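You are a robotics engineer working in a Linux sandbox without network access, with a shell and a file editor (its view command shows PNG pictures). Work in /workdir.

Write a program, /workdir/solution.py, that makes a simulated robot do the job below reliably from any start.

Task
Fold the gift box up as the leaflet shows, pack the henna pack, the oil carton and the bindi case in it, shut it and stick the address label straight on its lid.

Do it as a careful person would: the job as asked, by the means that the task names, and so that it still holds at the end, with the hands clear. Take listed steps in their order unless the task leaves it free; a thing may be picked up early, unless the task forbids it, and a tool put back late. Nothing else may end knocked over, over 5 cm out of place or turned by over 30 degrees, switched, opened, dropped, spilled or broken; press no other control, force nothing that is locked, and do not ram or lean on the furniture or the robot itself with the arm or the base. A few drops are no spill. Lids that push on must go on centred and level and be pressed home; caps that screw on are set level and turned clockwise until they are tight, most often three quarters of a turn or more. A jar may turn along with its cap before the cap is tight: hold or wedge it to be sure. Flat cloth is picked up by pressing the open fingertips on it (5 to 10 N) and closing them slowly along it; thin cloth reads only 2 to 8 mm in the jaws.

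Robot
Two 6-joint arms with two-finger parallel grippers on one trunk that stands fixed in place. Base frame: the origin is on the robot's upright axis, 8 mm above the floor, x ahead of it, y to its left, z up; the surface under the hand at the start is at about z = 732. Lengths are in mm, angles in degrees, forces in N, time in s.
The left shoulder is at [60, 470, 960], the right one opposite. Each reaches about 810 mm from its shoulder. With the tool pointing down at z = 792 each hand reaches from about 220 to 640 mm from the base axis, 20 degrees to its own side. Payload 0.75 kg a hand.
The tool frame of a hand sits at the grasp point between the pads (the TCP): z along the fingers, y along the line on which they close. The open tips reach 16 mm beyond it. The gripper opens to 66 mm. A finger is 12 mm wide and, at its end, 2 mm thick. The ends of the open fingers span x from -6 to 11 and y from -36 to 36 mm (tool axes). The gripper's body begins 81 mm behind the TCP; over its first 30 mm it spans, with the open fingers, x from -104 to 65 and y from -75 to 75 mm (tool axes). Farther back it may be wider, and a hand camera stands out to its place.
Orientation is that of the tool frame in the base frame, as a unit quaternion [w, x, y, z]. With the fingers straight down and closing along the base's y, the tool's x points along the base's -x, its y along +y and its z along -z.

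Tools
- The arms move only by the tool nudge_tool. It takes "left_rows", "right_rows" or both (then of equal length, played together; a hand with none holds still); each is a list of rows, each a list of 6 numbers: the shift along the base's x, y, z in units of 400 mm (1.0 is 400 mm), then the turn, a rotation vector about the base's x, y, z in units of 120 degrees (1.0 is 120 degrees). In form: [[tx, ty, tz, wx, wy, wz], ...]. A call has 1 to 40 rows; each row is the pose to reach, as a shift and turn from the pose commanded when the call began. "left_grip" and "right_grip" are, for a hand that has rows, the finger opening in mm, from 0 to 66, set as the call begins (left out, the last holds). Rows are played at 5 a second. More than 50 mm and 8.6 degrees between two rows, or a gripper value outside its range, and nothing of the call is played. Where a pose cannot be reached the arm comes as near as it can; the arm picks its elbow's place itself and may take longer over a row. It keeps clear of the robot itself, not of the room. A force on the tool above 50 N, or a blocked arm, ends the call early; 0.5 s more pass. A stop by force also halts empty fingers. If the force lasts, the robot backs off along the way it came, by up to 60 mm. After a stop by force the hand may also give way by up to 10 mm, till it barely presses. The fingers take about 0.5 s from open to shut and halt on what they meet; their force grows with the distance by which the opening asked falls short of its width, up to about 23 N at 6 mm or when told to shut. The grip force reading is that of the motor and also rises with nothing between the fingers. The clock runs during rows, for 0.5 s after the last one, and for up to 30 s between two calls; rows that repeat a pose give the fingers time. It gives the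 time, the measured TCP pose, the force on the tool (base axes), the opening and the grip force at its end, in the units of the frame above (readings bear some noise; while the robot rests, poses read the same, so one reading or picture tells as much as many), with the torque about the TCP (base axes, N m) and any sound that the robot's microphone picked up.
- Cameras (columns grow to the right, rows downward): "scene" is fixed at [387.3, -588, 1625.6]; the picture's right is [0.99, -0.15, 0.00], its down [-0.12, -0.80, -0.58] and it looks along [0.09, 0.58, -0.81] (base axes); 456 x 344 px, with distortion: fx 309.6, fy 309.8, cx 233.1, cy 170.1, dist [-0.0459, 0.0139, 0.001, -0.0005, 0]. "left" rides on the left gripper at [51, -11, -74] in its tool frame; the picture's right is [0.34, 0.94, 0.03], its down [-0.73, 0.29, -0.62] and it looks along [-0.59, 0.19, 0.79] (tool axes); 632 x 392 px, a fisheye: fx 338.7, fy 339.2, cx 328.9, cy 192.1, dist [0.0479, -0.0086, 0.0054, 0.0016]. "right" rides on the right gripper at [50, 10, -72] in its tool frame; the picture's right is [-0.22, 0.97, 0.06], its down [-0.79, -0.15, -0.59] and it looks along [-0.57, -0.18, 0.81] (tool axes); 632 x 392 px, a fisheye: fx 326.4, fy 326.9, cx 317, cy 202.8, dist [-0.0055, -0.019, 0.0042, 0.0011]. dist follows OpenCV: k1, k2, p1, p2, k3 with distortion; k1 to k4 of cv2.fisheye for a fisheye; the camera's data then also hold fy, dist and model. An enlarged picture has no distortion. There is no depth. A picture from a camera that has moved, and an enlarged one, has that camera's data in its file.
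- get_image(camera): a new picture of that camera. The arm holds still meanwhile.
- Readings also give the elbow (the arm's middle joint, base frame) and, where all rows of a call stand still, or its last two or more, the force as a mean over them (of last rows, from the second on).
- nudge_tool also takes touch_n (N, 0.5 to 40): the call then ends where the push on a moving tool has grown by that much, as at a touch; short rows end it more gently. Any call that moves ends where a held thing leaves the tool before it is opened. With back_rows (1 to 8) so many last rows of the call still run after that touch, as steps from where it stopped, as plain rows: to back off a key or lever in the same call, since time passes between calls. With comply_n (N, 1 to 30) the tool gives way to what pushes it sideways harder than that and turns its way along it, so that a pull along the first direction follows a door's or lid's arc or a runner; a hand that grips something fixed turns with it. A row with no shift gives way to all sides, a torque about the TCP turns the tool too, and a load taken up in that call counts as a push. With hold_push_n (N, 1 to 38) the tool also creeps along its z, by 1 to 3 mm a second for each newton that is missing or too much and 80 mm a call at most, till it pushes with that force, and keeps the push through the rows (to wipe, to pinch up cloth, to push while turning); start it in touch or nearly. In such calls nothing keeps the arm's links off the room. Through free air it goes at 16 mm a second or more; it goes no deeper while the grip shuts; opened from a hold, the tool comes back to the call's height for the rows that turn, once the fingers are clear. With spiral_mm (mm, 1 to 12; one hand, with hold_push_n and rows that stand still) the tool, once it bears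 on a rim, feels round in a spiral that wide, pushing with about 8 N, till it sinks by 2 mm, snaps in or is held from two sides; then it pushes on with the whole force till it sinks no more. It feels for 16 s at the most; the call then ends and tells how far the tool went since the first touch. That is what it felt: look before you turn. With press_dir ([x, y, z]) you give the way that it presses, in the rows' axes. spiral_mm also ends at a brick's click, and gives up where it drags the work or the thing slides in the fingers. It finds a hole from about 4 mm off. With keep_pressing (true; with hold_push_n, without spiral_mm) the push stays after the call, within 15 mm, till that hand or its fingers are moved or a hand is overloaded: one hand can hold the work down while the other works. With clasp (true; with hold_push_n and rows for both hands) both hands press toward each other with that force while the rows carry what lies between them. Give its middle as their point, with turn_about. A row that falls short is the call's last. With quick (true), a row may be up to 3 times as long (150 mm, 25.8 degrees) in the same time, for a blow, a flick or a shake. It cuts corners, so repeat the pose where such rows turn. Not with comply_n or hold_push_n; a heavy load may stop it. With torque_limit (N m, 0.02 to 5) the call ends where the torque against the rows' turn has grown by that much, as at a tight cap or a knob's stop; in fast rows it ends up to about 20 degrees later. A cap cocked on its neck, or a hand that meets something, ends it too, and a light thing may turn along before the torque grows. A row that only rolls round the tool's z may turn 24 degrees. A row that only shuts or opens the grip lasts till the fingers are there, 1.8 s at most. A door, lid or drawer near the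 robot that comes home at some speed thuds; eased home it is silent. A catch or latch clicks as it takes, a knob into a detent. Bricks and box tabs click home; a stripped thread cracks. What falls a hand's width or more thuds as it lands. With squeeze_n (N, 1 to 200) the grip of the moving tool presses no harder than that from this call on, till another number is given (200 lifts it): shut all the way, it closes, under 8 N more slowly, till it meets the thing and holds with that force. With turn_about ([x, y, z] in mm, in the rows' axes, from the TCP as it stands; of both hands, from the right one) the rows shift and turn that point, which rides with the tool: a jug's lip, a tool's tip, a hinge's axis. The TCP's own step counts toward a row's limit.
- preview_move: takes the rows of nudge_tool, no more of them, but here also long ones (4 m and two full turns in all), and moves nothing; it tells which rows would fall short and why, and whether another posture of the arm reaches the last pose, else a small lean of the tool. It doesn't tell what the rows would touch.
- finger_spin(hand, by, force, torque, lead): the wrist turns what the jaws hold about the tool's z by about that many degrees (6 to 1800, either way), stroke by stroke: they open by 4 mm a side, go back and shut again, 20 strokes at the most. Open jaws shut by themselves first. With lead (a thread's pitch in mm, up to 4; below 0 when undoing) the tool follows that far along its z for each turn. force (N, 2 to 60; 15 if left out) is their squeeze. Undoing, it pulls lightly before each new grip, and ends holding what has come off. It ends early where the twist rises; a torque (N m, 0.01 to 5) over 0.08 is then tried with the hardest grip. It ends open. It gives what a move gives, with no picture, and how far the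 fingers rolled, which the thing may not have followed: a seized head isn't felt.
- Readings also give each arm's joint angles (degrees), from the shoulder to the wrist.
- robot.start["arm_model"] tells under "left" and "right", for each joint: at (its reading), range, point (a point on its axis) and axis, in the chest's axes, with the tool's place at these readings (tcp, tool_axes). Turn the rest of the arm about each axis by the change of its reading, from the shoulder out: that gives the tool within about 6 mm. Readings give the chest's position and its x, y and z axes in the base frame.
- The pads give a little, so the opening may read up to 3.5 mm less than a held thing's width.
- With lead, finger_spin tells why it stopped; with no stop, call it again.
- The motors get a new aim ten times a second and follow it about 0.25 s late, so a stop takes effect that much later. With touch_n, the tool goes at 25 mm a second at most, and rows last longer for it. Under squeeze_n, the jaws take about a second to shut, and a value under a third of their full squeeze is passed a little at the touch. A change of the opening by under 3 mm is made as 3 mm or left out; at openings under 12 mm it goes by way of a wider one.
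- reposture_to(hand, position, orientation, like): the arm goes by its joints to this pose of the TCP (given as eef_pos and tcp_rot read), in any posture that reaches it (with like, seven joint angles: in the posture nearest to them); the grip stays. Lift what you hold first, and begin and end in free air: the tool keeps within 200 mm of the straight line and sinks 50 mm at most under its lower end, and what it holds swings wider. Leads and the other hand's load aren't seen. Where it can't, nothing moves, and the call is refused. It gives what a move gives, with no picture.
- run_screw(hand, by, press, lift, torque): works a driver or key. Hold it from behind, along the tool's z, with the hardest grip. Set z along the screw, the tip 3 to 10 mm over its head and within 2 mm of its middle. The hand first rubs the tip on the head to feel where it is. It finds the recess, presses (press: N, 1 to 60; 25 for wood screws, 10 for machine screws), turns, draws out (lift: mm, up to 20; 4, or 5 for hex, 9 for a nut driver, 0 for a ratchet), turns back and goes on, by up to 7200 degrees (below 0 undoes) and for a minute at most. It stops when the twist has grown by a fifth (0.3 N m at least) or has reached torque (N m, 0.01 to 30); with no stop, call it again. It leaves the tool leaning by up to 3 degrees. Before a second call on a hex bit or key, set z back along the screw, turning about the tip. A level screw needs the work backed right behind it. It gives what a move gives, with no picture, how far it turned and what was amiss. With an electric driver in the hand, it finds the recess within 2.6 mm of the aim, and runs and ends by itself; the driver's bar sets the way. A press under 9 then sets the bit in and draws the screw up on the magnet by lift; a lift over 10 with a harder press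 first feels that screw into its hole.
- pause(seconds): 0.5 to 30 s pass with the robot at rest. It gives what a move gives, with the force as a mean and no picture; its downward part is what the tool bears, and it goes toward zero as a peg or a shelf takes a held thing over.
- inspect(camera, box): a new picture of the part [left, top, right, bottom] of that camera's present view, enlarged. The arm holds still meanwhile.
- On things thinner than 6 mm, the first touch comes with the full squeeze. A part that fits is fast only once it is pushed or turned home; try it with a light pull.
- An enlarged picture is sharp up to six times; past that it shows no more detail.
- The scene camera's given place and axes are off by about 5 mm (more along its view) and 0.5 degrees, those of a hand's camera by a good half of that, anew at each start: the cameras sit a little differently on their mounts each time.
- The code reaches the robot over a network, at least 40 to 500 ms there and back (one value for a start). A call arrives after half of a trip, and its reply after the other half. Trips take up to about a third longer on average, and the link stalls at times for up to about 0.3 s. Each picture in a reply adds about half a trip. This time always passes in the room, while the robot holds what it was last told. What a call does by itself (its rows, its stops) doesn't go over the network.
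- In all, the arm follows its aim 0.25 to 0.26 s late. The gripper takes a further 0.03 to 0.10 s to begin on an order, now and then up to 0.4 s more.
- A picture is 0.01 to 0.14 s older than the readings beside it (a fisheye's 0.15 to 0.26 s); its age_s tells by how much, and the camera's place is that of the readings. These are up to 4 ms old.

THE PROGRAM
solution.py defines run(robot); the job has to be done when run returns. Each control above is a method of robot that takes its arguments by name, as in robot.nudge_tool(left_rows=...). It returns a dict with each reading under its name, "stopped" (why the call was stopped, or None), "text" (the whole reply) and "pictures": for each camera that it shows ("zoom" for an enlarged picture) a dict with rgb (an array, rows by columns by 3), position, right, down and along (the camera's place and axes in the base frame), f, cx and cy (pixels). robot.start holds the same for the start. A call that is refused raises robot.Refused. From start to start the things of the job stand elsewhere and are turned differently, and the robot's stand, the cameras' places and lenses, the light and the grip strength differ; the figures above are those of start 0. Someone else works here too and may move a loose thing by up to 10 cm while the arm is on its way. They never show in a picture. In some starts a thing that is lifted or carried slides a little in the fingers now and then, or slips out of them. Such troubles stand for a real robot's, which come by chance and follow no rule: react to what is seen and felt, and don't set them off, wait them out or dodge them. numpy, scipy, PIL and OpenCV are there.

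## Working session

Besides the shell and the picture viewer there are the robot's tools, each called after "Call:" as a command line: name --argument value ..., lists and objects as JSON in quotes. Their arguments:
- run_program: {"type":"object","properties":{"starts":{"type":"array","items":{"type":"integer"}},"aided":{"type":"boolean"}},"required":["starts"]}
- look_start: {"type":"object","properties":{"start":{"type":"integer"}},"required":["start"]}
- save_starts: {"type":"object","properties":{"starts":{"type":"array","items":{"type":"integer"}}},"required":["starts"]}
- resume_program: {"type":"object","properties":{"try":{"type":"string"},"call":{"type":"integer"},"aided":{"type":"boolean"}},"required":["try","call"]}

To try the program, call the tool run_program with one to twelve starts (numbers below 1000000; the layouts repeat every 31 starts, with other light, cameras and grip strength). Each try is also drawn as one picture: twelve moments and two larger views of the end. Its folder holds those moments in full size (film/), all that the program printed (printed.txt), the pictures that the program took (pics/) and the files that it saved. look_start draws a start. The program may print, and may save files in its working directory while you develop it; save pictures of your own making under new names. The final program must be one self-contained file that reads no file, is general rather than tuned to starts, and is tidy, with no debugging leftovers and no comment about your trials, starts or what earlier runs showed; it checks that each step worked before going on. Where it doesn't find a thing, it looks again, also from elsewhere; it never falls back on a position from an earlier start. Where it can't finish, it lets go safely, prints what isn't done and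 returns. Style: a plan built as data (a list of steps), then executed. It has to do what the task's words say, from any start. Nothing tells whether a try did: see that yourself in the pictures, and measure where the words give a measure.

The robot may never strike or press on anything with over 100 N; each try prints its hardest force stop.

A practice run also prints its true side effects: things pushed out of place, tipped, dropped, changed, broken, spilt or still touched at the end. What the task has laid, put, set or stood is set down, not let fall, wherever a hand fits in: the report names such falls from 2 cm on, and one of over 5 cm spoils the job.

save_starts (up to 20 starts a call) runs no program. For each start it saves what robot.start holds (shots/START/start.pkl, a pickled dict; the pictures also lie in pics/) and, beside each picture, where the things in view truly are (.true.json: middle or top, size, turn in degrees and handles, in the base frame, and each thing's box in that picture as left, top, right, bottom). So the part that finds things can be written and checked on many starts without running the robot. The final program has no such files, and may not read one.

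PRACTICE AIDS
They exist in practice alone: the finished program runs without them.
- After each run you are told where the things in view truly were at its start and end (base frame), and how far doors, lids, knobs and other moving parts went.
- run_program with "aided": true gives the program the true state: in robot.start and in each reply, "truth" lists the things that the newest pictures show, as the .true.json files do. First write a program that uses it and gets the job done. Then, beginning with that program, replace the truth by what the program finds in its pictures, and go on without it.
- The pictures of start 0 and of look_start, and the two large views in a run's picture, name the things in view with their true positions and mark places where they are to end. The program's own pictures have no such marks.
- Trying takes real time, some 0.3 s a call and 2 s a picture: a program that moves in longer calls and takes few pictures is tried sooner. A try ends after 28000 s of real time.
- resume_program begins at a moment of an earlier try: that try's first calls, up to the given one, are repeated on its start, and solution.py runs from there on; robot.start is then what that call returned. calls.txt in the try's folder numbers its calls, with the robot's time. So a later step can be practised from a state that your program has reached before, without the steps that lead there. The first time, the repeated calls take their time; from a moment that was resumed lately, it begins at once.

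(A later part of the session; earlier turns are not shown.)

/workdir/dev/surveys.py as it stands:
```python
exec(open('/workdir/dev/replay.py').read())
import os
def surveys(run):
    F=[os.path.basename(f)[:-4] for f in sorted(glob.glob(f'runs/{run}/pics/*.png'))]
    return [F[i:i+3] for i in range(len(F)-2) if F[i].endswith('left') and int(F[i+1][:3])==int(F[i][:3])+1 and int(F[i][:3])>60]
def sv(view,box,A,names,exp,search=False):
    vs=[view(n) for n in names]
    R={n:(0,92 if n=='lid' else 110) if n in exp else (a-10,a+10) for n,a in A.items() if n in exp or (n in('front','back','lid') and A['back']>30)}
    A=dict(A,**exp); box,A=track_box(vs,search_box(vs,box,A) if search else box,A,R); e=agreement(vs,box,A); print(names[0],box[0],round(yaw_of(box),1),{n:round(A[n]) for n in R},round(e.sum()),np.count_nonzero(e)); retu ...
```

View /workdir/pics/m.png

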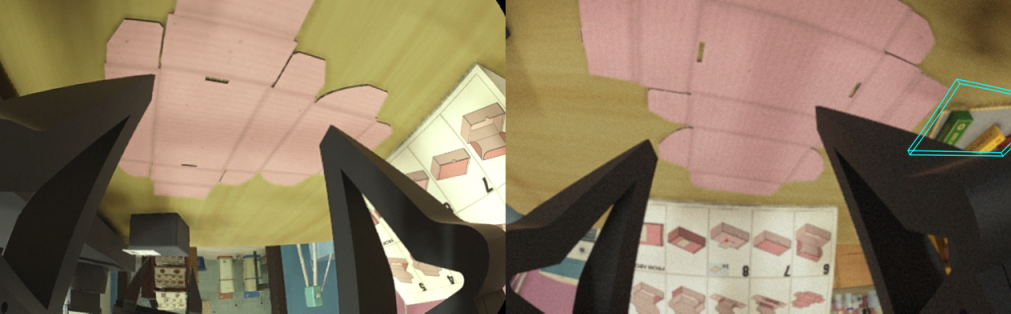

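```bash
cd /workdir && ls && ls runs | tail -20 && wc -l src/* && cat src/60_pack*
```

```text
D
L
R
S
V
build.py
dev
mont.py
pics
runs
shots
show.py
solution.py
src
start0
118_start128
119_start128
120_start128
121_start128
122_start128
123_start115
123_start116
123_start118
123_start119
123_start121
123_start122
123_start123
123_start131
123_start132
123_start133
123_start134
123_start148
125_start115
x115
x128
   166 src/10_geometry.py
   226 src/20_motion.py
   190 src/30_vision.py
    40 src/35_model.py
   105 src/37_track.py
   107 src/38_things.py
    90 src/40_calibrate.py
    17 src/45_needs.py
   146 src/50_job.py
    99 src/52_look.py
    94 src/54_place.py
   277 src/56_fold.py
   223 src/60_pack.py
    92 src/65_label.py
    90 src/70_plan.py
  1962 total

    # ------------------------------------------------------------ packing

    def way_in(self, slot, along, width=30):
        """Waypoints that bring a gift to its slot, tilted so that the hand clears the walls and the open lid."""
        x, y, roll, tilt, slide = slot
        r = attitude(tilt, 0, roll) @ ry(along) if roll == -90 else attitude(8, tilt, roll)
        low = vec(x, y, CARD + 4 + GRASP_HEIGHT + width / 2 * abs(sin(tilt)))
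        descent = (70, slide), (35, slide), (12, 0), (0, 0), (0, slide)
        return ([at(point, attitude(15, 0, roll) @ ry(along * (roll == -90))) for point in ((-30, 185, 100), (-25, 60, 100))]
                + [at(low - distance * r[:, 2] + (shift, 0, 0), r) for distance, shift in descent])

    def best_grasp(self, gift, slot):
        """The most upright fingertip pose that takes a gift by its long sides, and its lean along the gift."""
        arm, obstacles, found = self.arms["left"], self.obstacles(), []
        leans = [along for along in ((0, -8, 8, -16, 16) if slot[2] == -90 else (8, 0, 16))
                 if all(arm.reaches(self.placed("left", waypoint)[:2]) for waypoint in self.way_in(slot, along))]
        for turn, along, across in itertools.product((0, 180), leans, (0, -6, 6, -12, 12, -18, 18)):
            rotation = gift.pose[1] @ rz(turn) @ rx(across) @ ry(along) @ DOWN
            position = gift.pose[0] + (GRASP_HEIGHT - gift.size[2] / 2 + abs(sin(across)) * gift.size[1] / 2) * UP
            way = [(position + z * UP, rotation) for z in (0, 40, 80)]
            if all(arm.reaches(pose, 2) for pose in way):
                cramped = max(0, 10 - min(clearance(pose, obstacles) for pose in way))
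                twisted = abs(arm.joints_for(way[0])[5] + 60)
                found.append((abs(along - leans[0]) + 2 * abs(across) + 3 * cramped + twisted / 40, way[0], along))
        if not found:
            raise Failed(f"the {gift.name} is out of reach")
        return min(found, key=lambda entry: entry[0])[1:]

    def approach(self, name, slot):
        """Bring the open fingers over a gift; if it is no longer under them, find it anew."""
        gift = self.find(name)
        for _ in range(3):
            if self.in_box(name):
                raise Failed(f"the {name} lies in the box already")
            (position, rotation), along = self.best_grasp(gift, slot)
            self.travel("left", (position, rotation), 90)
            self.rig.move({"left": [(position + 40 * UP, rotation)]}, 120, dwell=1)
            seen, (share,) = fit_block([self.rig.look("left")], gift, (3, 3, 0.01, 0.01, 0.01, 3, 0.01, 0.01, 0.01))
            log('  hover', seen.pose[0] - gift.pose[0], share)  # DEV
            if share > 0.3 and np.linalg.norm(seen.pose[0] - gift.pose[0]) < 5:
                break
            before, gift = gift, self.find(name)
            if np.linalg.norm(before.pose[0] - gift.pose[0]) < 4:
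                self.travel("left", (position, rotation), 90)
                break
        return gift, (position, rotation), along

    def in_box(self, name):
        return name in self.things and np.all(np.abs(apply(invert(self.box), self.things[name].pose[0])[:2]) < (52, 88))

    def holds(self, gift):
        return gift.size[1] - 7 < self.arms["left"].width < gift.size[1] + 13

    def check_hold(self, gift):
        if not self.holds(gift):
            del self.things[gift.name]
            raise Failed(f"the {gift.name} slipped out of the fingers")

    def watch_box(self):
        """Set the right hand's camera on the box; gives a test of whether the box is still where it was."""
        self.move("right", [at((-15, 270, 150), attitude(10, 28, -90))], 150, grip=66, dwell=1)
        view = self.rig.look("right")
        state = refine_box([view], self.box, self.angles, [])
        edges = Edges(view, *state)
        shown = edges.evidence(*state) > 0

        def unmoved():
            edges.view = self.rig.look("right")
            log('  watch %.0f of %d' % (edges.evidence(*state)[shown].sum(), shown.sum()))  # DEV
            return edges.evidence(*state)[shown].sum() >= 0

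        return unmoved

    def pack(self, name, slot):
        box_unmoved = self.watch_box()
        gift, (position, rotation), along = self.approach(name, slot)
        above = position + 80 * UP, rotation
        self.rig.move({"left": [(position + 30 * UP, rotation)]}, 100, {"left": min(66, gift.size[1] + 21)}, 1)
        self.rig.move({"left": [(position, rotation)]}, 50, dwell=1)
        self.rig.move({"left": [(position, rotation)]}, grips={"left": 0}, dwell=6, squeeze_n=GENTLE_GRIP)
        if not self.holds(gift):
            raise Failed(f"the fingers missed the {name}")
        try:
            self.rig.move({"left": [above]})
            self.check_hold(gift)
            self.put(gift, slot, along, box_unmoved)
        except Failed:
            if self.holds(gift) and name in self.things:
                self.travel("left", above, 90, load=gift.size[0])
                self.rig.move({"left": [above, (position + 2 * UP, rotation)]}, 60)
            raise

    def put(self, gift, slot, along, box_unmoved):
        arm = self.arms["left"]
        width = arm.width + 1
        way = self.way_in(slot, along, width)
        self.travel("left", self.placed("left", way[0]), 90, load=gift.size[0])
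        if not box_unmoved():
            raise Failed("the box has moved")
        for path, speed in ((way[:1], 100), (way[1:4], 100), (way[4:], 40)):
            self.move("left", path, speed, dwell=1)
            self.check_hold(gift)
            if np.linalg.norm(arm.tip[0] - arm.goal[0]) > 12:
                self.move("left", way[3::-1], 60)
                raise Failed(f"something is in the {gift.name}'s way")
        self.rig.grip("left", np.hypot(width, gift.size[2]) + 2.5, squeeze_n=200)
        del self.things[gift.name]
        self.laid_in.add(gift.name)
        self.move("left", way[3:4], 40)
        self.move("left", way[2::-1], 140)

    def packed(self, name):
        """Whether two of three signs say so: a gift was let go in the box, its colour shows there, it is not found elsewhere."""
        views, size = self.survey({}), USUAL_SIZES[name]
        inside = apply(self.box, list(itertools.product(range(-46, 47, 2), range(-76, 77, 2), (CARD + size[2],))))
        card = apply(self.box, list(itertools.product((50,), range(-60, 61, 10), range(40, 111, 10))))
        areas = [4 * np.nansum(sample(tinted(view, name, card), view.project(inside))) for view in views]
        log('  packed', name, vec(*areas) / size[0] / size[1])  # DEV
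        signs = [name in self.laid_in or self.in_box(name), max(areas) > 0.25 * size[0] * size[1]]
        self.laid_in.discard(name)
        if sum(signs) == 1:
            with contextlib.suppress(Failed):
                self.find(name)
            signs.append(name not in self.things or self.in_box(name))
            self.rest("left")
        return sum(signs) == 2

    # ------------------------------------------------------------ shutting

    def lid_crease(self, point, flat, lid=None):
        pose = panel_poses(self.angles if lid is None else dict(self.angles, lid=lid))["lid"]
        return Hinge(apply(pose, vec(*point, CARD / 2)), pose[1] @ vec(*flat, 0), pose[1] @ UP), pose[1] @ ry(90)

    def twist(self, starts, hinge, r, radius, angle):
        """Take a free panel, which stands at its start angle, in each hand; then bend them over in turn."""
        def spot(a, back=0.0):
            return at(hinge.behind(a, radius, 0), matrix_of(a * np.cross(hinge.flat, hinge.square)) @ r, (2, 0, back - 6))

        for hand, start in starts.items():
            self.move(hand, [spot(start, 50)], 140, grip=40)
            self.move(hand, [spot(start)], 80)
            self.rig.grip(hand, 0)
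        held = {}
        for hand, start in starts.items():
            angles = [a for a in sweep(start, angle, 5) if self.can_follow(hand, [spot(a)])]
            held[hand] = angles[-1]
            self.move(hand, [spot(a) for a in angles], 60)
            self.wait(11)
            self.move(hand, [spot(a) for a in angles[::-1] if a > 0.41 * held[hand]], 80)
        for hand, angle in held.items():
            self.move(hand, [spot(KEPT_SHARE * angle)], 80)
            self.rig.grip(hand, 20)
            self.move(hand, [spot(KEPT_SHARE * angle, 50), spot(0, 50)], 100)

    def bend_wings(self):
        hinge, lid = self.lid_crease((174, 77), (0, 1))
        self.move(HANDS, [at((20, 150, 180), attitude(0, 21, -90))], 150)
        self.twist({hand: self.angles[hand + " wing"] for hand in HANDS}, hinge, lid @ attitude(0, 21, -90), 32, 126)
        self.move(HANDS, [at((30, 160, 170), attitude(0, 25, -90))], 150)

    def crease_wing(self, hand):
        """Fold a wing on with one fingertip, and close the other finger on the lid's back."""
        def spot(a, width, back=0.0):
            return at(hinge.behind(a, 29), lid @ attitude(0, 68, -90), (-5, -width / 2, back))

        (hinge, lid), first = self.lid_crease((168, 77), (0, 1)), self.angles[hand + " wing"]
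        self.pin_wall(OTHER[hand])
        self.move(hand, [at((30, 160, 170), attitude(0, 25, -90)), spot(first, 36, 32)], 140, grip=36)
        self.move(hand, [spot(first, 36, 8)] + [spot(a, 36) for a in sweep(first, 115)], 50)
        for a, width in ((127, 26), (140, 21.5), (152, 16.5)):
            self.move(hand, [spot(a, width)], 50, grip=width)
        self.wait(10)
        position, r, _ = spot(a, width)
        self.move(hand, [at(position + (-6, 8, 0), r)], 50, grip=50)
        self.move(hand, [at(position + (-10, 60, 15), r)], 80)

    def bend_flap(self):
        hand, (hinge, lid) = self.near, self.lid_crease((202.6, 63), (1, 0))
        self.pin_wall(OTHER[hand])
        self.move(hand, [at((0, 160, 190), attitude(0, 45, 20))], 150)
        self.twist({hand: self.angles["flap"]}, hinge, lid @ attitude(0, 66, 90), 27, 100)
        self.move(hand, [at((0, 160, 190), attitude(0, 45, 20))], 150)

    def shut_lid(self):
        """Swing the lid down with one fingertip on its back and one bending the flap just enough to pass the front wall.

        The flap keeps its spring, which holds the lid shut.
        """
        def astride(lid, flap, force, width=29, back=0.0):
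            hinge, axes = self.lid_crease((202.6, 0), (1, 0), lid)
            return at(hinge.behind(flap, 27), axes @ attitude(-8 - lid / 4.5, 20, -90), (4, -width / 2, back), -force * hinge.flat)

        def on_top(lid, force, above=0.0):
            hinge, _ = self.lid_crease((181, 4), (1, 0), lid)
            return at(hinge.behind(0, 0) + above * UP, attitude(4, 21, -90), (7.5, 18, 0), -force * UP)

        hand, lid, flap = self.near, self.angles["lid"], self.angles["flap"]
        self.pin_wall(OTHER[hand], 29)
        self.move(hand, [at((20, 130, 215), attitude(0, 25, -90))], 140, grip=34)
        if lid < 66:
            self.move(hand, [astride(lid, flap, 0, 34, 32)], 140)
            self.move(hand, [astride(lid, flap, 0, 34, 8)] + [astride(lid, a, (a - flap) / 12, 34) for a in sweep(flap, 100)], 50)
            self.move(hand, [astride(lid, 100, 4)], grip=29)
            self.move(hand, [astride(a, np.interp(a, (30, 55), (100, 112)), 5) for a in sweep(lid, 72, 5)], 60)
            self.move(hand, [astride(72, 100, 0)], 40)
        else:
            self.move(hand, [on_top(75, 0, 40)], 140)
        self.move(hand, [on_top(75, 2)], 80, grip=36)
        self.move(hand, [on_top(a, 3) for a in sweep(80, 90, 5)] + [on_top(90, 9)], 40)
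        self.pressed_home = self.arms[hand].tip[0][2] - self.arms[hand].goal[0][2] < 3.5
        self.wait(15)
        self.move(hand, [on_top(90, 0), on_top(90, 0, 60)], 40)

    def is_shut(self):
        """Whether the lid was felt to go all the way down and is seen to stay there rather than ajar."""
        pressed_home, self.pressed_home = self.pressed_home, False
        self.angles.update({"flap": 88, "left wing": 89, "right wing": 89})
        views = self.survey({"lid": 91})
        ajar = track_box(views, self.box, dict(self.angles, lid=50, flap=50), {"lid": (0, 60), "flap": (20, 80)})
        log('  shut', [round(agreement(views, *state).sum()) for state in ((self.box, self.angles), ajar)])  # DEV
        self.box, self.angles = max((self.box, self.angles), ajar, key=lambda state: agreement(views, *state).sum())
        return pressed_home and self.angles["lid"] > 76
```

```bash
cd /workdir && cat src/54_place* && cat src/50_job* && cat src/70_plan*
```

```text
    # ------------------------------------------------------------ making room

    def room(self, pose, low, high):
        """How far two sets of points in the box's frame keep from the gift board and from the label feeder."""
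        board, feeder = self.things[BOARD], compose(self.things[LABEL].pose, (vec(32, 0, 0), np.eye(3)))
        return min((np.abs(apply(compose(invert(other), pose), points)) - half)[:, :2].max(1).min()
                   for other, half, points in ((board.pose, board.size / 2 + BOARD_RIM, low), (feeder, vec(71, 60, 0), high)))

    def better_place(self, needs):
        """A clearly better place for the box than its present one, or None. A blank that is hard to slide gets more leeway."""
        low, high = (np.vstack([edge_points(outline, 10)[0] * share for share in (0.6, 1)]) for outline in (needs.low, needs.high))
        footing = [(x, y, 0) for x, y in needs.footing]
        inland = np.array([rz(slant)[:, 0] for slant in sweep(-TABLE_SLANT, TABLE_SLANT, 1)]).T
        table_edges = (apply(self.first_place, edge_points(OUTLINE, 5)[0]) @ inland).min(0)

        def cost(pose):
            (x, y, _), yaw, hand = pose[0], yaw_of(pose), needs.hand or nearer_hand(pose)
            stretch = np.linalg.norm(apply(pose, MIRROR[hand] @ needs.wrist) - shoulder(hand))
            overhang = (table_edges - apply(pose, footing) @ inland).max()
            faults = ((needs.xs[0] - x, 2.5), (x - needs.xs[1], 0.4), (needs.ys[0] - y, 1.5), (y - needs.ys[1], 1.5), (abs(y), 0.05),
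                      (abs(yaw), 0.5), (abs(yaw + 2) - 6, 3), (stretch - 565, 1.5), (overhang - 3, 2.5),
                      (14 - self.room(pose, low, high), 3))
            return sum(weight * max(0, fault) for fault, weight in faults)

        places = itertools.product(range(339, 406, 6), range(-100, 101, 5), (-12, -8, -4, 0, 4))
        best = min(((vec(x, y, self.box[0][2]), rz(yaw)) for x, y, yaw in places),
                   key=lambda pose: cost(pose) + 0.1 * abs(pose[0][0] - 375))
        log('  place', best[0], round(yaw_of(best)), 'cost %.0f now %.0f' % (cost(best), cost(self.box)))  # DEV
        return best if cost(best) + 16 + (0 if self.clicked else 2 * self.slides ** 2) < cost(self.box) else None

    def make_room(self, needs):
        self.survey({})
        start, place = self.box, self.better_place(needs)
        if place:
            (self.drag_box if self.clicked else self.slide_blank)(place)
            self.survey({})
            self.clings |= apart(start, self.box) < 0.35 * apart(start, place)

    def drag_box(self, place):
        """Draw the box to a place by a finished side wall."""
        hand = nearer_hand(blend(self.box, place, 0.5)) if "left" in self.clicked else "right"
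        waypoint = self.take_wall(hand, 31)
        self.move(hand, [waypoint], 50, dwell=1, frame=place)
        self.box = place
        self.free_wall(hand)

    def roomiest_way(self, start, place):
        """Poses of the flat blank on its way to a place: straight, or round a corner where that keeps it clearer of things."""
        def cramped(way):
            length = sum(apart(a, b) for a, b in zip([start] + way, way))
            return length + sum(max(0, 14 - self.room(pose, rim, rim)) ** 2 for pose in way)

        rim, corners = edge_points(OUTLINE, 8)[0], [blend(start, place, 0.5)]
        for (a, b), turned, wide in itertools.product(((start, place), (place, start)), (start, place), (0, -14, 14)):
            corners.append((vec(a[0][0], b[0][1] + wide, a[0][2]), turned[1]))
        return min(([blend(a, b, t) for a, b in ((start, corner), (corner, place)) for t in (0.25, 0.5, 0.75, 1)] for corner in corners),
                   key=cramped)

    def slide_blank(self, place):
        """Slide the flat blank: under the fingertips or, if it clings to the table, by two notches.

        Once the fingertips have dug in, the way is gone in short strokes.
        """
        start, way = self.box, self.roomiest_way(self.box, place)

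        def spot(hand, pose, point, force):
            """The hand leans away from the body, and so that the arm stays stretched: a folded arm digs its fingertips in."""
            point, r, _ = self.placed(hand, at(point, attitude(roll=min(70, 100 - SIDE[hand] * yaw_of(pose)))), pose)
            ray = (point - shoulder(hand)) * (1, 1, 0)
            r = matrix_of(np.interp(np.linalg.norm(ray), (510, 650, 730), (8, -29, -44)) * np.cross(UP, unit(ray))) @ r
            r = ry(np.interp(point[0], (190, 268), (36, 0))) @ r
            return at(point - min(r[2] @ (x, y, 0) for x in (-5, 10) for y in (-2, 2)) * UP, r, push=-force * UP)

        def both(spots, speed, **options):
            self.rig.move({hand: [spot(hand, *values) for values in spots] for hand in HANDS}, speed, **options)

        def stroke(first, poses):
            both([(first, landing, 0), (first, landing, force), (first, seat, force)], 30)
            both([(pose, seat, force) for pose in poses] + [(poses[-1], seat, share * force) for share in (1, 0.8, 0.6, 0.4, 0.2, 0)], 45)
            both([(poses[-1], seat + z * UP, 0) for z in (1, 2, 3, 7)], 100)

        landing, seat, force = (vec(109, 104, 0), vec(105.5, 88, 0), 5) if self.clings else (vec(30, 125, CARD), vec(30, 125, CARD), 8)
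        both([(start, landing + z * UP, 0) for z in (105, 9)], 150, grips=dict.fromkeys(HANDS, 0))
        try:
            while way:
                count = max(1, sum(apart(self.box, pose) < self.stroke_length for pose in way))
                stroke(self.box, way[:count])
                self.box, way = way[count - 1], way[count:]
        except Failed:
            self.stroke_length = min(26, 0.7 * self.stroke_length)
            raise
        both([(place, seat + 72 * UP, 0)], 100)
        self.slides += 1

# ---------------------------------------------------------------- moves in the box's frame

MIRROR = {"left": np.eye(3), "right": np.diag([1.0, -1, 1])}
NO_PUSH = (0, 0, 0)
GRASP_HEIGHT = 5.0
GENTLE_GRIP = 3.5
KEPT_SHARE = 0.6  # of the angle at which a crease was held
LID_MIDDLE, LID_HEIGHT = 2.0, 52.5


def attitude(back=0.0, out=0.0, roll=0.0):
    """A left hand that leans toward the box's front and to its own side.

    At roll 0 it closes along y, at roll -90 along x with its camera on the outer side.
    """
    return matrix_of([-out, -back, 0]) @ rz(roll) @ DOWN


def at(point, rotation, finger=(0, 0, 0), push=NO_PUSH):
    """The waypoint that puts a spot on the fingertips at a point, pushing there."""
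    return vec(*point) - rotation @ vec(*finger), rotation, vec(*push)


def nearer_hand(pose):
    return "left" if pose[0][1] > 0 else "right"


def each(hands):
    return (hands,) if hands in HANDS else hands


def sweep(first, last, step=10.0):
    return np.linspace(first, last, int(np.ceil(abs(last - first) / step)) + 1)


class Hinge:
    """A crease through a point; its panel points one way when flat and another when folded square."""

    def __init__(self, point, flat, square=(0, 0, 1)):
        self.point, self.flat, self.square = vec(*point), vec(*flat), vec(*square)

    def along(self, angle):
        return self.flat * cos(angle) + self.square * sin(angle)

    def onward(self, angle):
        return self.along(angle + 90)

    def behind(self, angle, radius, depth=CARD / 2):
        return self.point + radius * self.along(angle) - depth * self.onward(angle)


class Job:
    """The robot at work. Waypoints are written for the left hand and mirrored for the right one."""

    def __init__(self, rig):
        self.rig, self.arms = rig, rig.arms
        self.box = self.first_place = None
        self.angles = dict.fromkeys(PANELS, 0.0)
        self.things = {}
        self.clicked, self.laid_in = set(), set()
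        self.slides, self.stroke_length, self.firmness, self.feeder_leeway = 0, np.inf, 1.0, 38.0
        self.clings = self.pressed_home = False

    @property
    def near(self):
        return nearer_hand(self.box)

    def placed(self, hand, waypoint, frame=None):
        m, frame, (position, rotation, push) = MIRROR[hand], frame or self.box, waypoint
        return *compose(frame, (m @ position, m @ rotation @ m)), frame[1] @ m @ push

    def move(self, hands, path, speed=100.0, grip=None, dwell=0, frame=None, **options):
        """Follow waypoints. A hand that holds the box down braces it against the other hand's push."""
        paths = {hand: [self.placed(hand, waypoint, frame) for waypoint in path] for hand in each(hands)}
        grips = None if grip is None else dict.fromkeys(paths, grip)
        for hand, arm in self.arms.items():
            if hand not in paths and arm.push[2] < -20:
                paths[hand] = [(*arm.goal, vec(*-0.7 * push[:2], arm.push[2])) for _, _, push in paths[OTHER[hand]]]
        self.rig.move(paths, speed, grips, dwell, **options)

    def unplaced(self, hand, pose, frame=None):
        m, (position, rotation) = MIRROR[hand], compose(invert(frame or self.box), pose)
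        return m @ position, m @ rotation @ m

    def where(self, hand, finger=(0, 0, 0)):
        return apply(self.unplaced(hand, self.arms[hand].tip), finger)

    def wait(self, seconds):
        self.rig.robot.pause(seconds=seconds)

    def rise(self, hand, height):
        position, rotation = self.unplaced(hand, self.arms[hand].goal)
        if position[2] < height:
            self.move(hand, [at(position, rotation), at((*position[:2], height), rotation)], 120)

    def hover(self, hand, point, rotation, dwell=0):
        """Go to a pose in free air, shifted clear of the robot's body if need be."""
        while clearance(self.placed(hand, at(point, rotation))[:2], BODY) < 5:
            point = point + vec(5, 0, 3)
        self.move(hand, [at(point, rotation)], 150, dwell=dwell)

    def stand_by(self, hand, roll=-90):
        self.rise(hand, 75)
        self.hover(hand, (-15, 175, 125), attitude(10, 20, roll))
        self.arms[hand].trim()

    def is_free(self, hand, tip):
        return self.arms[hand].reaches(tip, 4) and clearance(tip, BODY) > 13

    def can_follow(self, hand, path, frame=None):
        return all(self.is_free(hand, self.placed(hand, waypoint, frame)[:2]) for waypoint in path)

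    def obstacles(self):
        """Points on the robot's body and on the box."""
        poses = panel_poses(self.angles).values()
        return np.vstack([BODY] + [apply(compose(self.box, pose), points[::2]) for pose, (points, _) in zip(poses, Edges.RIMS)])

    def travel(self, hand, target, height, grip=None, load=0.0):
        """Go by the joints from above where the hand is to above a pose, over whatever is in the way."""
        arm, top, obstacles = self.arms[hand], self.box[0][2] + height, self.obstacles()
        ends = [arm.joints_for((vec(*position[:2], max(position[2], top)), rotation)) for position, rotation in (arm.goal, target[:2])]
        path = [arm.tip_at(q) for q in np.linspace(*ends, int(np.abs(ends[1] - ends[0]).max() / 5) + 2)]
        for position, rotation in path:
            position[2] = max(position[2], top)
            while clearance((position, rotation), obstacles, load) < 10:
                position[2] += 10
        for (position, rotation), z in zip(path, ndi.maximum_filter1d([position[2] for position, _ in path], 3)):
            if arm.reaches((vec(*position[:2], z), rotation), 1):
                position[2] = z
        self.rig.move({hand: path}, 160, None if grip is None else {hand: grip})

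    def rest(self, hands):
        for hand in each(hands):
            self.travel(hand, rest_pose(hand), 110)

    def draw_back(self):
        """Let go, and take each hand out of the work along its fingers."""
        for hand, arm in self.arms.items():
            position, rotation = arm.tip
            for distance, grips in ((3, None), (4, {hand: min(66, arm.width + 20)}), (45, None)):
                pose = position - distance * rotation[:, 2], rotation
                if arm.reaches(pose):
                    with contextlib.suppress(Failed):
                        self.rig.move({hand: [pose]}, 60, grips, 1, squeeze_n=200)
            arm.trim()


# ---------------------------------------------------------------- the plan

Step = collections.namedtuple("Step", "title action check tries needs", defaults=(3, None))


def make_plan(job):
    def find(name):
        return Step(f"find the {name}", lambda: job.find(name), lambda: name in job.things, 2)

    def place(title, needs):
        return Step(f"make room to {title}", lambda: job.make_room(needs), lambda: not job.better_place(needs), 8)

    def fold(title, action, angle, slack, *panels, needs=None):
        return Step(title, action, lambda: job.stands(dict.fromkeys(panels, angle), slack), 5, needs)

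    def ears(side):
        return fold(f"fold in the {side} ears", lambda: job.fold_ears(side), 96, 16, f"{side} back ear", f"{side} front ear")

    def wing(side):
        return fold(f"crease the lid's {side} wing", lambda: job.crease_wing(side), 92, 14, f"{side} wing", needs=FOR_SHUTTING)

    def pack(name, *slot):
        return Step(f"pack the {name}", lambda: job.pack(name, slot), lambda: job.packed(name), 5, FOR_PACKING)

    return [
        Step("find the flat box", job.calibrate, lambda: job.box is not None),
        find(BOARD),
        find(LABEL),
        place("fold", FOR_FOLDING),
        fold("raise the front wall", job.raise_front, 42, 25, "front"),
        fold("crease the front wall", job.crease_front, 84, 16, "front"),
        fold("raise the back wall", job.raise_back, 62, 22, "back"),
        fold("crease the back wall", job.crease_back, 84, 16, "back"),
        ears("left"),
        ears("right"),
        fold("square the front and back walls", job.square_walls, 86, 12, "front", "back"),
        fold("raise the right side wall", lambda: job.raise_side("right"), 48, 20, "right outer"),
        Step("roll in the right side wall", job.roll_right_side, lambda: job.side_locked("right")),
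        place("fold the left side wall", FOR_LEFT_WALL),
        fold("raise the left side wall", lambda: job.raise_side("left"), 48, 20, "left outer"),
        Step("roll in the left side wall", job.roll_left_side, lambda: job.side_locked("left")),
        fold("press the side walls home", lambda: job.pin_wall(HANDS), 90, 13, "left outer", "right outer"),
        place("pack", FOR_PACKING),
        pack(HENNA, 30, 0, -90, 28, 0),
        pack(OIL, -9, -34, -90, 11, 6),
        pack(BINDI, -19, 38, -180, -7, 12),
        place("shut the lid", FOR_SHUTTING),
        fold("bend the lid's wings", job.bend_wings, 76, 15, "left wing", "right wing", needs=FOR_SHUTTING),
        wing("left"),
        wing("right"),
        fold("bend the tuck flap", job.bend_flap, 60, 16, "flap", needs=FOR_SHUTTING),
        Step("shut the lid", job.shut_lid, job.is_shut, 2),
        Step("peel the label off its feeder", job.peel_label, job.holds_label),
        Step("stick the label on the lid", job.stick_label, job.label_sits, 1),
    ]


def carry_out(job, step):
    for _ in range(step.tries):
        try:
            if step.needs and job.better_place(step.needs):
                job.make_room(step.needs)
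            step.action()
        except Failed as trouble:
            print(f"Trouble at '{step.title}': {trouble}.")
            log('TROUBLE', traceback.format_exc())  # DEV
            job.draw_back()
        if step.check():
            return
        log('CHECK FAILED', step.title)  # DEV
    raise Failed("its check failed")


def run(robot):
    job = Job(Rig(robot))
    plan = make_plan(job)
    try:
        while plan:
            carry_out(job, plan[0])
            plan.pop(0)
        print("The box is folded, packed, shut and labelled.")
    except (Failed, robot.Refused) as trouble:
        print(f"Could not {plan[0].title}: {trouble}. Not done: {'; '.join(step.title for step in plan)}.")
        with contextlib.suppress(Failed, robot.Refused):
            job.draw_back()
    if job.box:
        with contextlib.suppress(Failed, robot.Refused):
            job.rest(HANDS)
```

```bash
cd /workdir && cat src/20_motion* && cat src/52_look* && cat dev/e67.py dev/e68.py && cat build.py && cat /tmp/w.py; cat D
```

```text
# ---------------------------------------------------------------- motion

# Boxes round the fingers, the rail, the camera, its mount and the wrist, in the fingertips' frame.
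HAND_PARTS = np.array([((-19, -50, -40), (16, 50, 0)), ((-29, -61, -90), (27, 61, -40)), ((-38, -78, -120), (20, 78, -90)),
                       ((35, -30, -125), (65, 30, -86)), ((-110, -24, -155), (-40, 24, -110)), ((-32, -32, -245), (32, 32, -120))])
BODY = np.array([(x, y, z) for y in range(-660, 661, 15)
                 for x, z in ((80, 888), (110, 888), (140, 888), (171, 888), (171, 860), (171, 830), (171, 800))], float)


def clearance(tip, points, load=0.0):
    """How far a hand, with a load of that length across its fingertips, keeps from the nearest of some points."""
    parts = np.concatenate([HAND_PARTS, [((-load / 2 - 5, -25, -30), (load / 2 + 5, 25, 20))]]) if load else HAND_PARTS
    points = apply(invert(tip), points)[:, None]
    return np.maximum(parts[:, 0] - points, points - parts[:, 1]).max(-1).min()


def finger_shapes(width):
    """Points round each finger, in the fingertips' frame."""
    ends = [[(x, y + width / 2, z) for x in xs for y in (-1, thick)] for xs, thick, z in (((-6, 11), 3, 1), ((-25, 19), 24, -55))]
    points = np.linspace(*ends, 5).reshape(-1, 3)
    return points, points * (1, -1, 1)


class Arm:
    """One arm: where its fingertips truly are, and what to command to get them somewhere."""

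    SAG = vec(0, -0.15, -0.13, -0.55, -0.4, 0)
    FRICTION = vec(0.28, 0.7, 0.38, 0.1, 0.1, 0.3)
    COMPLIANCE = vec(0.6, 0.21, 0.26, 0.85, 0.5, 1.5)
    push = np.zeros(3)
    lead = np.zeros(6)
    trims = 12

    def __init__(self, hand, reply):
        self.hand = hand
        self.offset, self.flex, self.shift = np.zeros(6), np.zeros(6), np.zeros(3)
        self.sag, self.friction = self.SAG.copy(), self.FRICTION.copy()
        self.heading = np.zeros(6)
        self.history, self.commands = [], []
        self.read(reply)
        self.aim = self.q.copy()
        self.command = forward(hand, self.motor_angles(self.q, self.heading))[0], DOWN

    def read(self, reply):
        self.q = inverse(self.hand, read_pose(reply, self.hand))
        self.width = reply[self.hand + "_width"]

    def tip_at(self, q):
        p, r = forward(self.hand, q + self.offset + self.flex * gravity_load(self.hand, q))
        return p + self.shift + TCP_TO_TIP * r[:, 2], r

    @property
    def tip(self):
        return self.tip_at(self.q)

    @property
    def goal(self):
        return self.tip_at(self.aim)

    def joints_for(self, tip):
        q = inverse(self.hand, (tip[0] - self.shift - TCP_TO_TIP * tip[1][:, 2], tip[1])) - self.offset
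        return q - self.flex * gravity_load(self.hand, q - self.flex * gravity_load(self.hand, q))

    def reaches(self, tip, margin=0.0):
        q = self.joints_for(tip)
        return bool(np.all(q > JOINT_LOW + margin) and np.all(q < JOINT_HIGH - margin))

    def within_reach(self, tip):
        """A pose itself or, if it lies just past a joint's limit, its place at the nearest attitude that the arm can take."""
        def misfit(q):
            position, rotation = self.tip_at(q)
            return np.r_[10 * (position - tip[0]), turn_of(rotation @ tip[1].T)]

        if self.reaches(tip):
            return tip
        limits = JOINT_LOW + 0.1, JOINT_HIGH - 0.1
        fit = least_squares(misfit, np.clip(self.joints_for(tip), *limits), bounds=limits, max_nfev=30)
        if np.linalg.norm(fit.fun) > 6:
            raise Failed(f"the {self.hand} hand cannot reach along its path")
        return self.tip_at(fit.x)

    def way(self, a, b):
        """The pose at each share of the straight way between two, and the turn on it: the long way round if the wrist must unwind."""
        joints = np.array([self.joints_for(blend(a, b, share)) for share in np.linspace(0, 1, 5)])
        first, change = joints[0], joints[-1] - joints[0]
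        if np.abs(np.diff(joints[:, 5])).max() < 180:
            return lambda share: blend(a, b, share), np.linalg.norm(turn_of(b[1] @ a[1].T))
        return lambda share: (blend(a, b, share)[0], self.tip_at(first + share * change)[1]), np.abs(change).sum()

    def motor_angles(self, q, heading):
        return q + self.sag * gravity_load(self.hand, q) + self.friction * heading

    def rows_for(self, steps):
        """Rows that lead the joints by their sag, their friction and the push wanted at each pose."""
        origin, self.commands = self.command, []
        for tip, self.push in steps:
            q = self.joints_for(tip)
            _, points, axes = chain(self.hand, q)
            lead = self.COMPLIANCE * np.sum(np.cross(tip[0] - points, self.push) * axes, 1) / 1000
            self.heading = np.clip(self.heading + (q + lead - self.aim - self.lead) / 0.1, -1, 1)
            self.aim, self.lead = q, lead
            wanted = forward(self.hand, self.motor_angles(q, self.heading) + lead)
            stride = np.linalg.norm(wanted[0] - self.command[0]) / 48, np.linalg.norm(turn_of(wanted[1] @ self.command[1].T)) / 8.3
            self.command = blend(self.command, wanted, 1 / max(1, *stride))
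            self.commands.append(self.command)
        return [np.r_[(p - origin[0]) / 400, turn_of(r @ origin[1].T) / 120].tolist() for p, r in self.commands]

    def halt(self):
        """After a stop the robot commands the pose at which the arm stays where it is."""
        self.command = forward(self.hand, self.q + 0.85 * self.sag * gravity_load(self.hand, self.q))
        self.aim, self.push, self.lead, self.heading, self.trims = self.q, np.zeros(3), np.zeros(6), np.zeros(6), 1

    def cut_short(self, row):
        """The call ended at that row, as the other hand fell short."""
        self.command, self.aim, self.push = self.commands[row - 1], self.q, np.zeros(3)

    def trim(self):
        """After a move through free air: correct the command's zero by the running mean of the misses."""
        implied = forward(self.hand, self.motor_angles(self.q, self.heading))
        self.trims = self.trims + 1 if np.linalg.norm(implied[0] - self.command[0]) < 6 else 1
        self.command = blend(self.command, implied, 1 / self.trims)

    def remember(self):
        self.history.append((self.command, self.q, self.heading, gravity_load(self.hand, self.q)))

    def learn_servo(self):
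        """Fit sag, friction and the command's zero to the moves remembered in free air."""
        spread = np.r_[[6.0] * 3, [0.3] * 3, 0.001, 0.02, 0.02, 0.1, 0.1, 0.001, 0.3 * self.FRICTION]

        def misfit(x):
            errors = [inverse(self.hand, (p + x[:3], r @ matrix_of(x[3:6]))) - q
                      - (self.SAG + x[6:12]) * load - (self.FRICTION + x[12:]) * heading
                      for (p, r), q, heading, load in self.history]
            return np.r_[(np.array(errors) / vec(0.08, 0.2, 0.2, 0.2, 0.2, 0.2)).ravel(), x / spread]

        x = least_squares(misfit, np.zeros(18), loss="soft_l1", max_nfev=8).x
        self.command = self.command[0] + x[:3], self.command[1] @ matrix_of(x[3:6])
        self.sag, self.friction = self.SAG + x[6:12], self.FRICTION + x[12:]
        self.history = []


class Rig:
    """Both arms, the cameras and the microphone."""

    heard_click = False
    stops = 0

    def __init__(self, robot):
        self.robot = robot
        self.reply = robot.start
        self.arms = {hand: Arm(hand, robot.start) for hand in HANDS}
        self.mounts = {hand: compose(invert(self.arms[hand].tip), camera_pose(robot.start["pictures"][hand]))
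                       for hand in HANDS}
        self.given_mounts = dict(self.mounts)

    def spread(self, paths, speed):
        """Each hand's waypoints as one (pose, push) for each row."""
        tips = {hand: [(self.arms[hand].goal, self.arms[hand].push)] for hand in paths}
        for leg in range(max(len(path) for path in paths.values())):
            legs, count = {}, 1
            for hand, path in paths.items():
                start, before = tips[hand][-1]
                *end, push = (*path[min(leg, len(path) - 1)], np.zeros(3))[:3]
                way, turn = self.arms[hand].way(start, end)
                legs[hand] = way, before, push - before
                count = max(count, np.linalg.norm(end[0] - start[0]) / min(speed / 5, 32), turn / min(speed / 10, 5.5),
                            np.linalg.norm(push - before) / 5)
            shares = np.linspace(0, 1, int(np.ceil(count - 1e-3)) + 1)[1:]
            for hand, (way, before, change) in legs.items():
                tips[hand] += [(self.arms[hand].within_reach(way(share)), before + share * change) for share in shares]
        return {hand: poses[1:] for hand, poses in tips.items()}

    def move(self, paths, speed=100.0, grips=None, dwell=0, **options):
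        """Lead the fingertips through (position, rotation[, push]) at `speed` mm/s; two paths go in step."""
        tips = {hand: poses + poses[-1:] * dwell for hand, poses in self.spread(paths, speed).items()}
        for first in range(0, len(next(iter(tips.values()))), 40):
            call = {hand + "_rows": self.arms[hand].rows_for(poses[first:first + 40]) for hand, poses in tips.items()}
            call.update({hand + "_grip": float(width) for hand, width in (grips or {}).items() if first == 0})
            self.play(dict(call, **options))
            if self.reply["stopped"]:
                rest = {hand: [(*arm.goal, arm.push)] for hand, arm in self.arms.items()}
                for arm in self.arms.values():
                    arm.halt()
                if "left the tool" not in self.reply["stopped"]:
                    self.stops += 1
                    raise Failed("a hand ran into something")
                row = first + int(re.search(r"\d+", self.reply["stopped"]).group())
                rest.update({hand: [(*pose, push) for pose, push in poses[min(row, len(poses)) - 1:]] for hand, poses in tips.items()})
                return self.move(rest, speed, grips, **options)

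    def would_reach(self, hand, path):
        """Ask the robot whether a hand can follow a path from where it is."""
        arm = copy.copy(self.arms[hand])
        if not all(arm.reaches(pose[:2], 2) for pose in path):
            return False
        rows = arm.rows_for(self.spread({hand: path}, 150)[hand])
        return "fall short" not in self.robot.preview_move(**{hand + "_rows": rows})["text"]

    def play(self, call):
        self.reply = self.robot.nudge_tool(**call)
        for arm in self.arms.values():
            arm.read(self.reply)
        self.heard_click |= "click" in self.reply["text"]
        short = dict(re.findall(r"(left|right) hand out of reach\D*(\d+)", self.reply["text"]))
        if short:
            for hand, arm in self.arms.items():
                if hand in short:
                    arm.halt()
                elif hand + "_rows" in call:
                    arm.cut_short(int(short[OTHER[hand]]))
            raise Failed("a pose was out of reach")

    def grip(self, hand, width, **options):
        self.move({hand: [(*self.arms[hand].goal, self.arms[hand].push)]}, grips={hand: width}, dwell=3, **options)
        return self.arms[hand].width

    def look(self, camera):
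        picture = self.robot.get_image(camera=camera)["pictures"][camera]
        pose = compose(self.arms[camera].tip, self.mounts[camera]) if camera in HANDS else camera_pose(picture)
        view = View(picture, pose)
        for arm in self.arms.values():
            for finger in finger_shapes(arm.width):
                view.hide(apply(arm.tip, finger))
        return view


    # ------------------------------------------------------------ looking

    def calibrate(self):
        """Learn both arms' errors and the table's height from pictures of the flat blank."""
        rig = self.rig
        blank = find_blank(rig)
        rig.move({hand: [rest_pose(hand)] for hand in HANDS}, 160)
        shots = {hand: survey_blank(rig, hand, blank) for hand in HANDS}
        if min(map(len, shots.values())) < 7:
            raise Failed("too few pictures show the flat box")
        blank, misses = solve_calibration(rig, shots, blank)
        log("calibration", [len(s) for s in shots.values()], misses.round(1), blank[0], yaw_of(blank))  # DEV
        if np.sum(misses > 1.8) > 3:
            raise Failed("the pictures of the flat box disagree")
        for arm in self.arms.values():
            arm.learn_servo()
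        self.box = self.first_place = blank

    def look_round(self, hand, target, distance):
        """Pictures of a place, each from as new a direction as the arm allows."""
        arm, obstacles, choices, rays = self.arms[hand], self.obstacles(), [], [vec(0, 0, 1)]
        bearing = atan2(*(target - shoulder(hand))[1::-1])
        for lean, tilt, roll in itertools.product(range(-30, 50, 15), range(-30, 31, 15), (-110, -70, -30, 10, 50, 90)):
            tip = viewpoint(self.rig, hand, target, rz(bearing) @ ry(lean) @ rx(tilt) @ rz(roll * SIDE[hand]) @ DOWN, distance)
            q, ray = arm.joints_for(tip), unit(target - compose(tip, self.rig.mounts[hand])[0])
            if (ray[2] < -0.72 and tip[0][2] > self.box[0][2] + 105 and abs(q[3]) < 80
                    and arm.reaches(tip, 9) and clearance(tip, obstacles) > 30):
                choices.append((tip, q, ray))
        while choices:
            merits = [min(45, *(acos(ray @ other) for other in rays)) - 0.3 * acos(-ray[2]) - 0.06 * np.abs(q - arm.q).sum()
                      for _, q, ray in choices]
            tip, _, ray = choices.pop(int(np.argmax(merits)))
            rays.append(ray)
            self.travel(hand, tip, 105, grip=66)
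            self.rig.move({hand: [tip]})
            yield self.rig.look(hand)

    def overview(self, hand, y):
        """Two pictures of the table on a hand's own side."""
        self.rest(hand)
        views = []
        for x, lean in ((250, 22), (380, 8)):
            self.rig.move({hand: [(vec(x, y * SIDE[hand], 1030), rz(-20 * SIDE[hand]) @ ry(lean) @ DOWN)]}, 160, {hand: 66}, 1)
            views.append(self.rig.look(hand))
        return views

    def likely_places(self, hand, name):
        """Where a thing was last seen, where a gift shows on the board, then where pictures from above suggest it."""
        if name in self.things:
            yield self.things.pop(name).pose[0]
        size, bottom = USUAL_SIZES[name], self.box[0][2] + {BOARD: 0, LABEL: FEEDER_HEIGHT}.get(name, USUAL_SIZES[BOARD][2])
        if name not in (BOARD, LABEL):
            board = self.things[BOARD].pose[0]
            yield search_block(itertools.islice(self.look_round(hand, board, 270), 3), name, size, bottom, board, 120).pose[0]
        for y in (340, 220, 430):
            yield search_block(self.overview(hand, y), name, size, bottom, (430, (y - 40) * SIDE[hand]), 280).pose[0]

    def find(self, name):
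        hand = "right" if name == LABEL else "left"
        for place in self.likely_places(hand, name):
            views, score = [], 0
            for view in itertools.islice(self.look_round(hand, place, 300 if name == BOARD else 210), 3):
                views.append(view)
                if len(views) > 1:
                    score, block = match_block(views, name, self.box[0][2], place)
                if score > 0.85:
                    break
            if score > (0.43 if name == BOARD else 0.55):
                self.things[name] = block
                return block
        raise Failed(f"the {name} is nowhere to be seen")

    def survey(self, expected):
        """Learn the box's place and its panels' angles from both sides and from the front; gives the pictures."""
        ranges = {name: (0, 92 if name == "lid" else 110) if name in expected else (angle - 10, angle + 10)
                  for name, angle in self.angles.items()
                  if name in expected or (name in ("front", "back", "lid") and self.angles["back"] > 30)}
        angles = dict(self.angles, **expected)
        for hand in sorted(HANDS, key=lambda hand: -self.where(hand)[2]):
            self.stand_by(hand)
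        self.rig.move({hand: [arm.goal] for hand, arm in self.arms.items()}, grips=dict.fromkeys(HANDS, 66), dwell=1)
        views = [self.rig.look(hand) for hand in HANDS]
        for hand in (self.near, OTHER[self.near]):
            self.hover(hand, (-60, 45, 150), attitude(18, 5, -25), dwell=1)
            views.append(self.rig.look(hand))
            self.stand_by(hand)
            box, seen = track_box(views, self.box if len(views) == 3 else search_box(views, self.box, angles), angles, ranges)
            evidence = agreement(views, box, seen)
            log('  survey', len(views), '%.0f of %d' % (evidence.sum(), np.count_nonzero(evidence)))  # DEV
            if evidence.sum() > (0.35 if len(views) == 3 else 0.05) * np.count_nonzero(evidence):
                self.box, self.angles = box, seen
                return views
        raise Failed("the box does not look as it should")

    def stands(self, expected, slack):
        """Whether panels are seen at the angles expected."""
        self.survey(expected)
        return all(abs(self.angles[name] - angle) <= slack for name, angle in expected.items())
def resync(job):
    for h,a in job.arms.items():
        a.read(job.rig.robot.start); a.aim=a.q.copy(); a.command=forward(h,a.motor_angles(a.q,a.heading))
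def experiment(job):
    resync(job); log(tstate())
    job.shut_lid(); snap('shut'); print(job.is_shut(),tstate()[:60])
def experiment(job):
    for h,a in job.arms.items():
        a.read(job.rig.robot.start); log(h,apply(invert(job.box),a.tip[0]),a.width,job.rig.robot.start[h+'_contact_force'])
    snap('a',cams=('scene','left','right')); print(tstate())
import sys,glob,base64,zlib,re,pickle
src=''.join(open(f).read() for f in sorted(glob.glob('/workdir/src/*.py')))
if sys.argv[1]=='final':
    out='\n'.join(l for l in src.split('\n') if not l.endswith('# DEV')); out=re.sub(r'\n{4,}','\n\n\n',out)
else:
    st=[]
    for run,cp in zip(sys.argv[2::2],sys.argv[3::2]):
        d=sorted(glob.glob('/workdir/runs/'+run+'*'))[0]; raw=pickle.load(open(f'{d}/states.pkl','rb'))[cp]
        st.append(base64.b64encode(zlib.compress(raw)).decode())
        print('resume',d.split('/')[-1],'call',pickle.loads(raw)['calls'])
    out=src+open('/workdir/dev/model.py').read()+open('/workdir/dev/hooks.py').read()+open('/workdir/dev/survey.py').read()+'\nSTATE=%r\n'%st+open('/workdir/dev/'+sys.argv[1]+'.py').read()
compile(out,'solution.py','exec'); open('/workdir/solution.py','w').write(out)
exec(open('/workdir/dev/surveys.py').read())
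rig,view,blank=replay('123_start148',148); S=surveys('123_start148')
s,b=match_block([view(n) for n in('066_left','069_left','073_left')],BOARD,blank[0][2],vec(404,321,740))
st=pickle.loads(pickle.load(open('runs/118_start117/states.pkl','rb'))['s3'])
job=Job.__new__(Job); job.__dict__.update(st['job']); job.things={n:Block(*x) for n,x in job.things.items()}; job.things[BOARD]=b; job.first_place=blank
job.box=(vec(287,23,736.25),rz(4.6)); p=job.better_place(FOR_FOLDING); way=job.roomiest_way(job.box,p); rim=edge_points(OUTLINE,8)[0]
print('room',[round(job.room(w,rim,rim)) for w in [job.box]+way],'corner',way[3][0],yaw_of(way[3]))
ims=[]
for n in('148_left','143_right'): v=view(n); im=v.rgb.copy(); draw_block(im,v,b); ims.append(im)
grid(ims,2,0.8)
#!/bin/bash
cd /workdir; python3 dev/dryfull.py "${1:-list(range(20))}" 2>&1 | grep -v "shut_lid . card.*rail\|fold_ears.*wing\|raise_side.*lid\|drag_box.*cam\|watch\|hands 7 rail\|raise_side R card -13 cam" | sed 's/[0-9]* incomplete//g' | awk 'NF' | cut -c1-120 | head -${2:-40}
```

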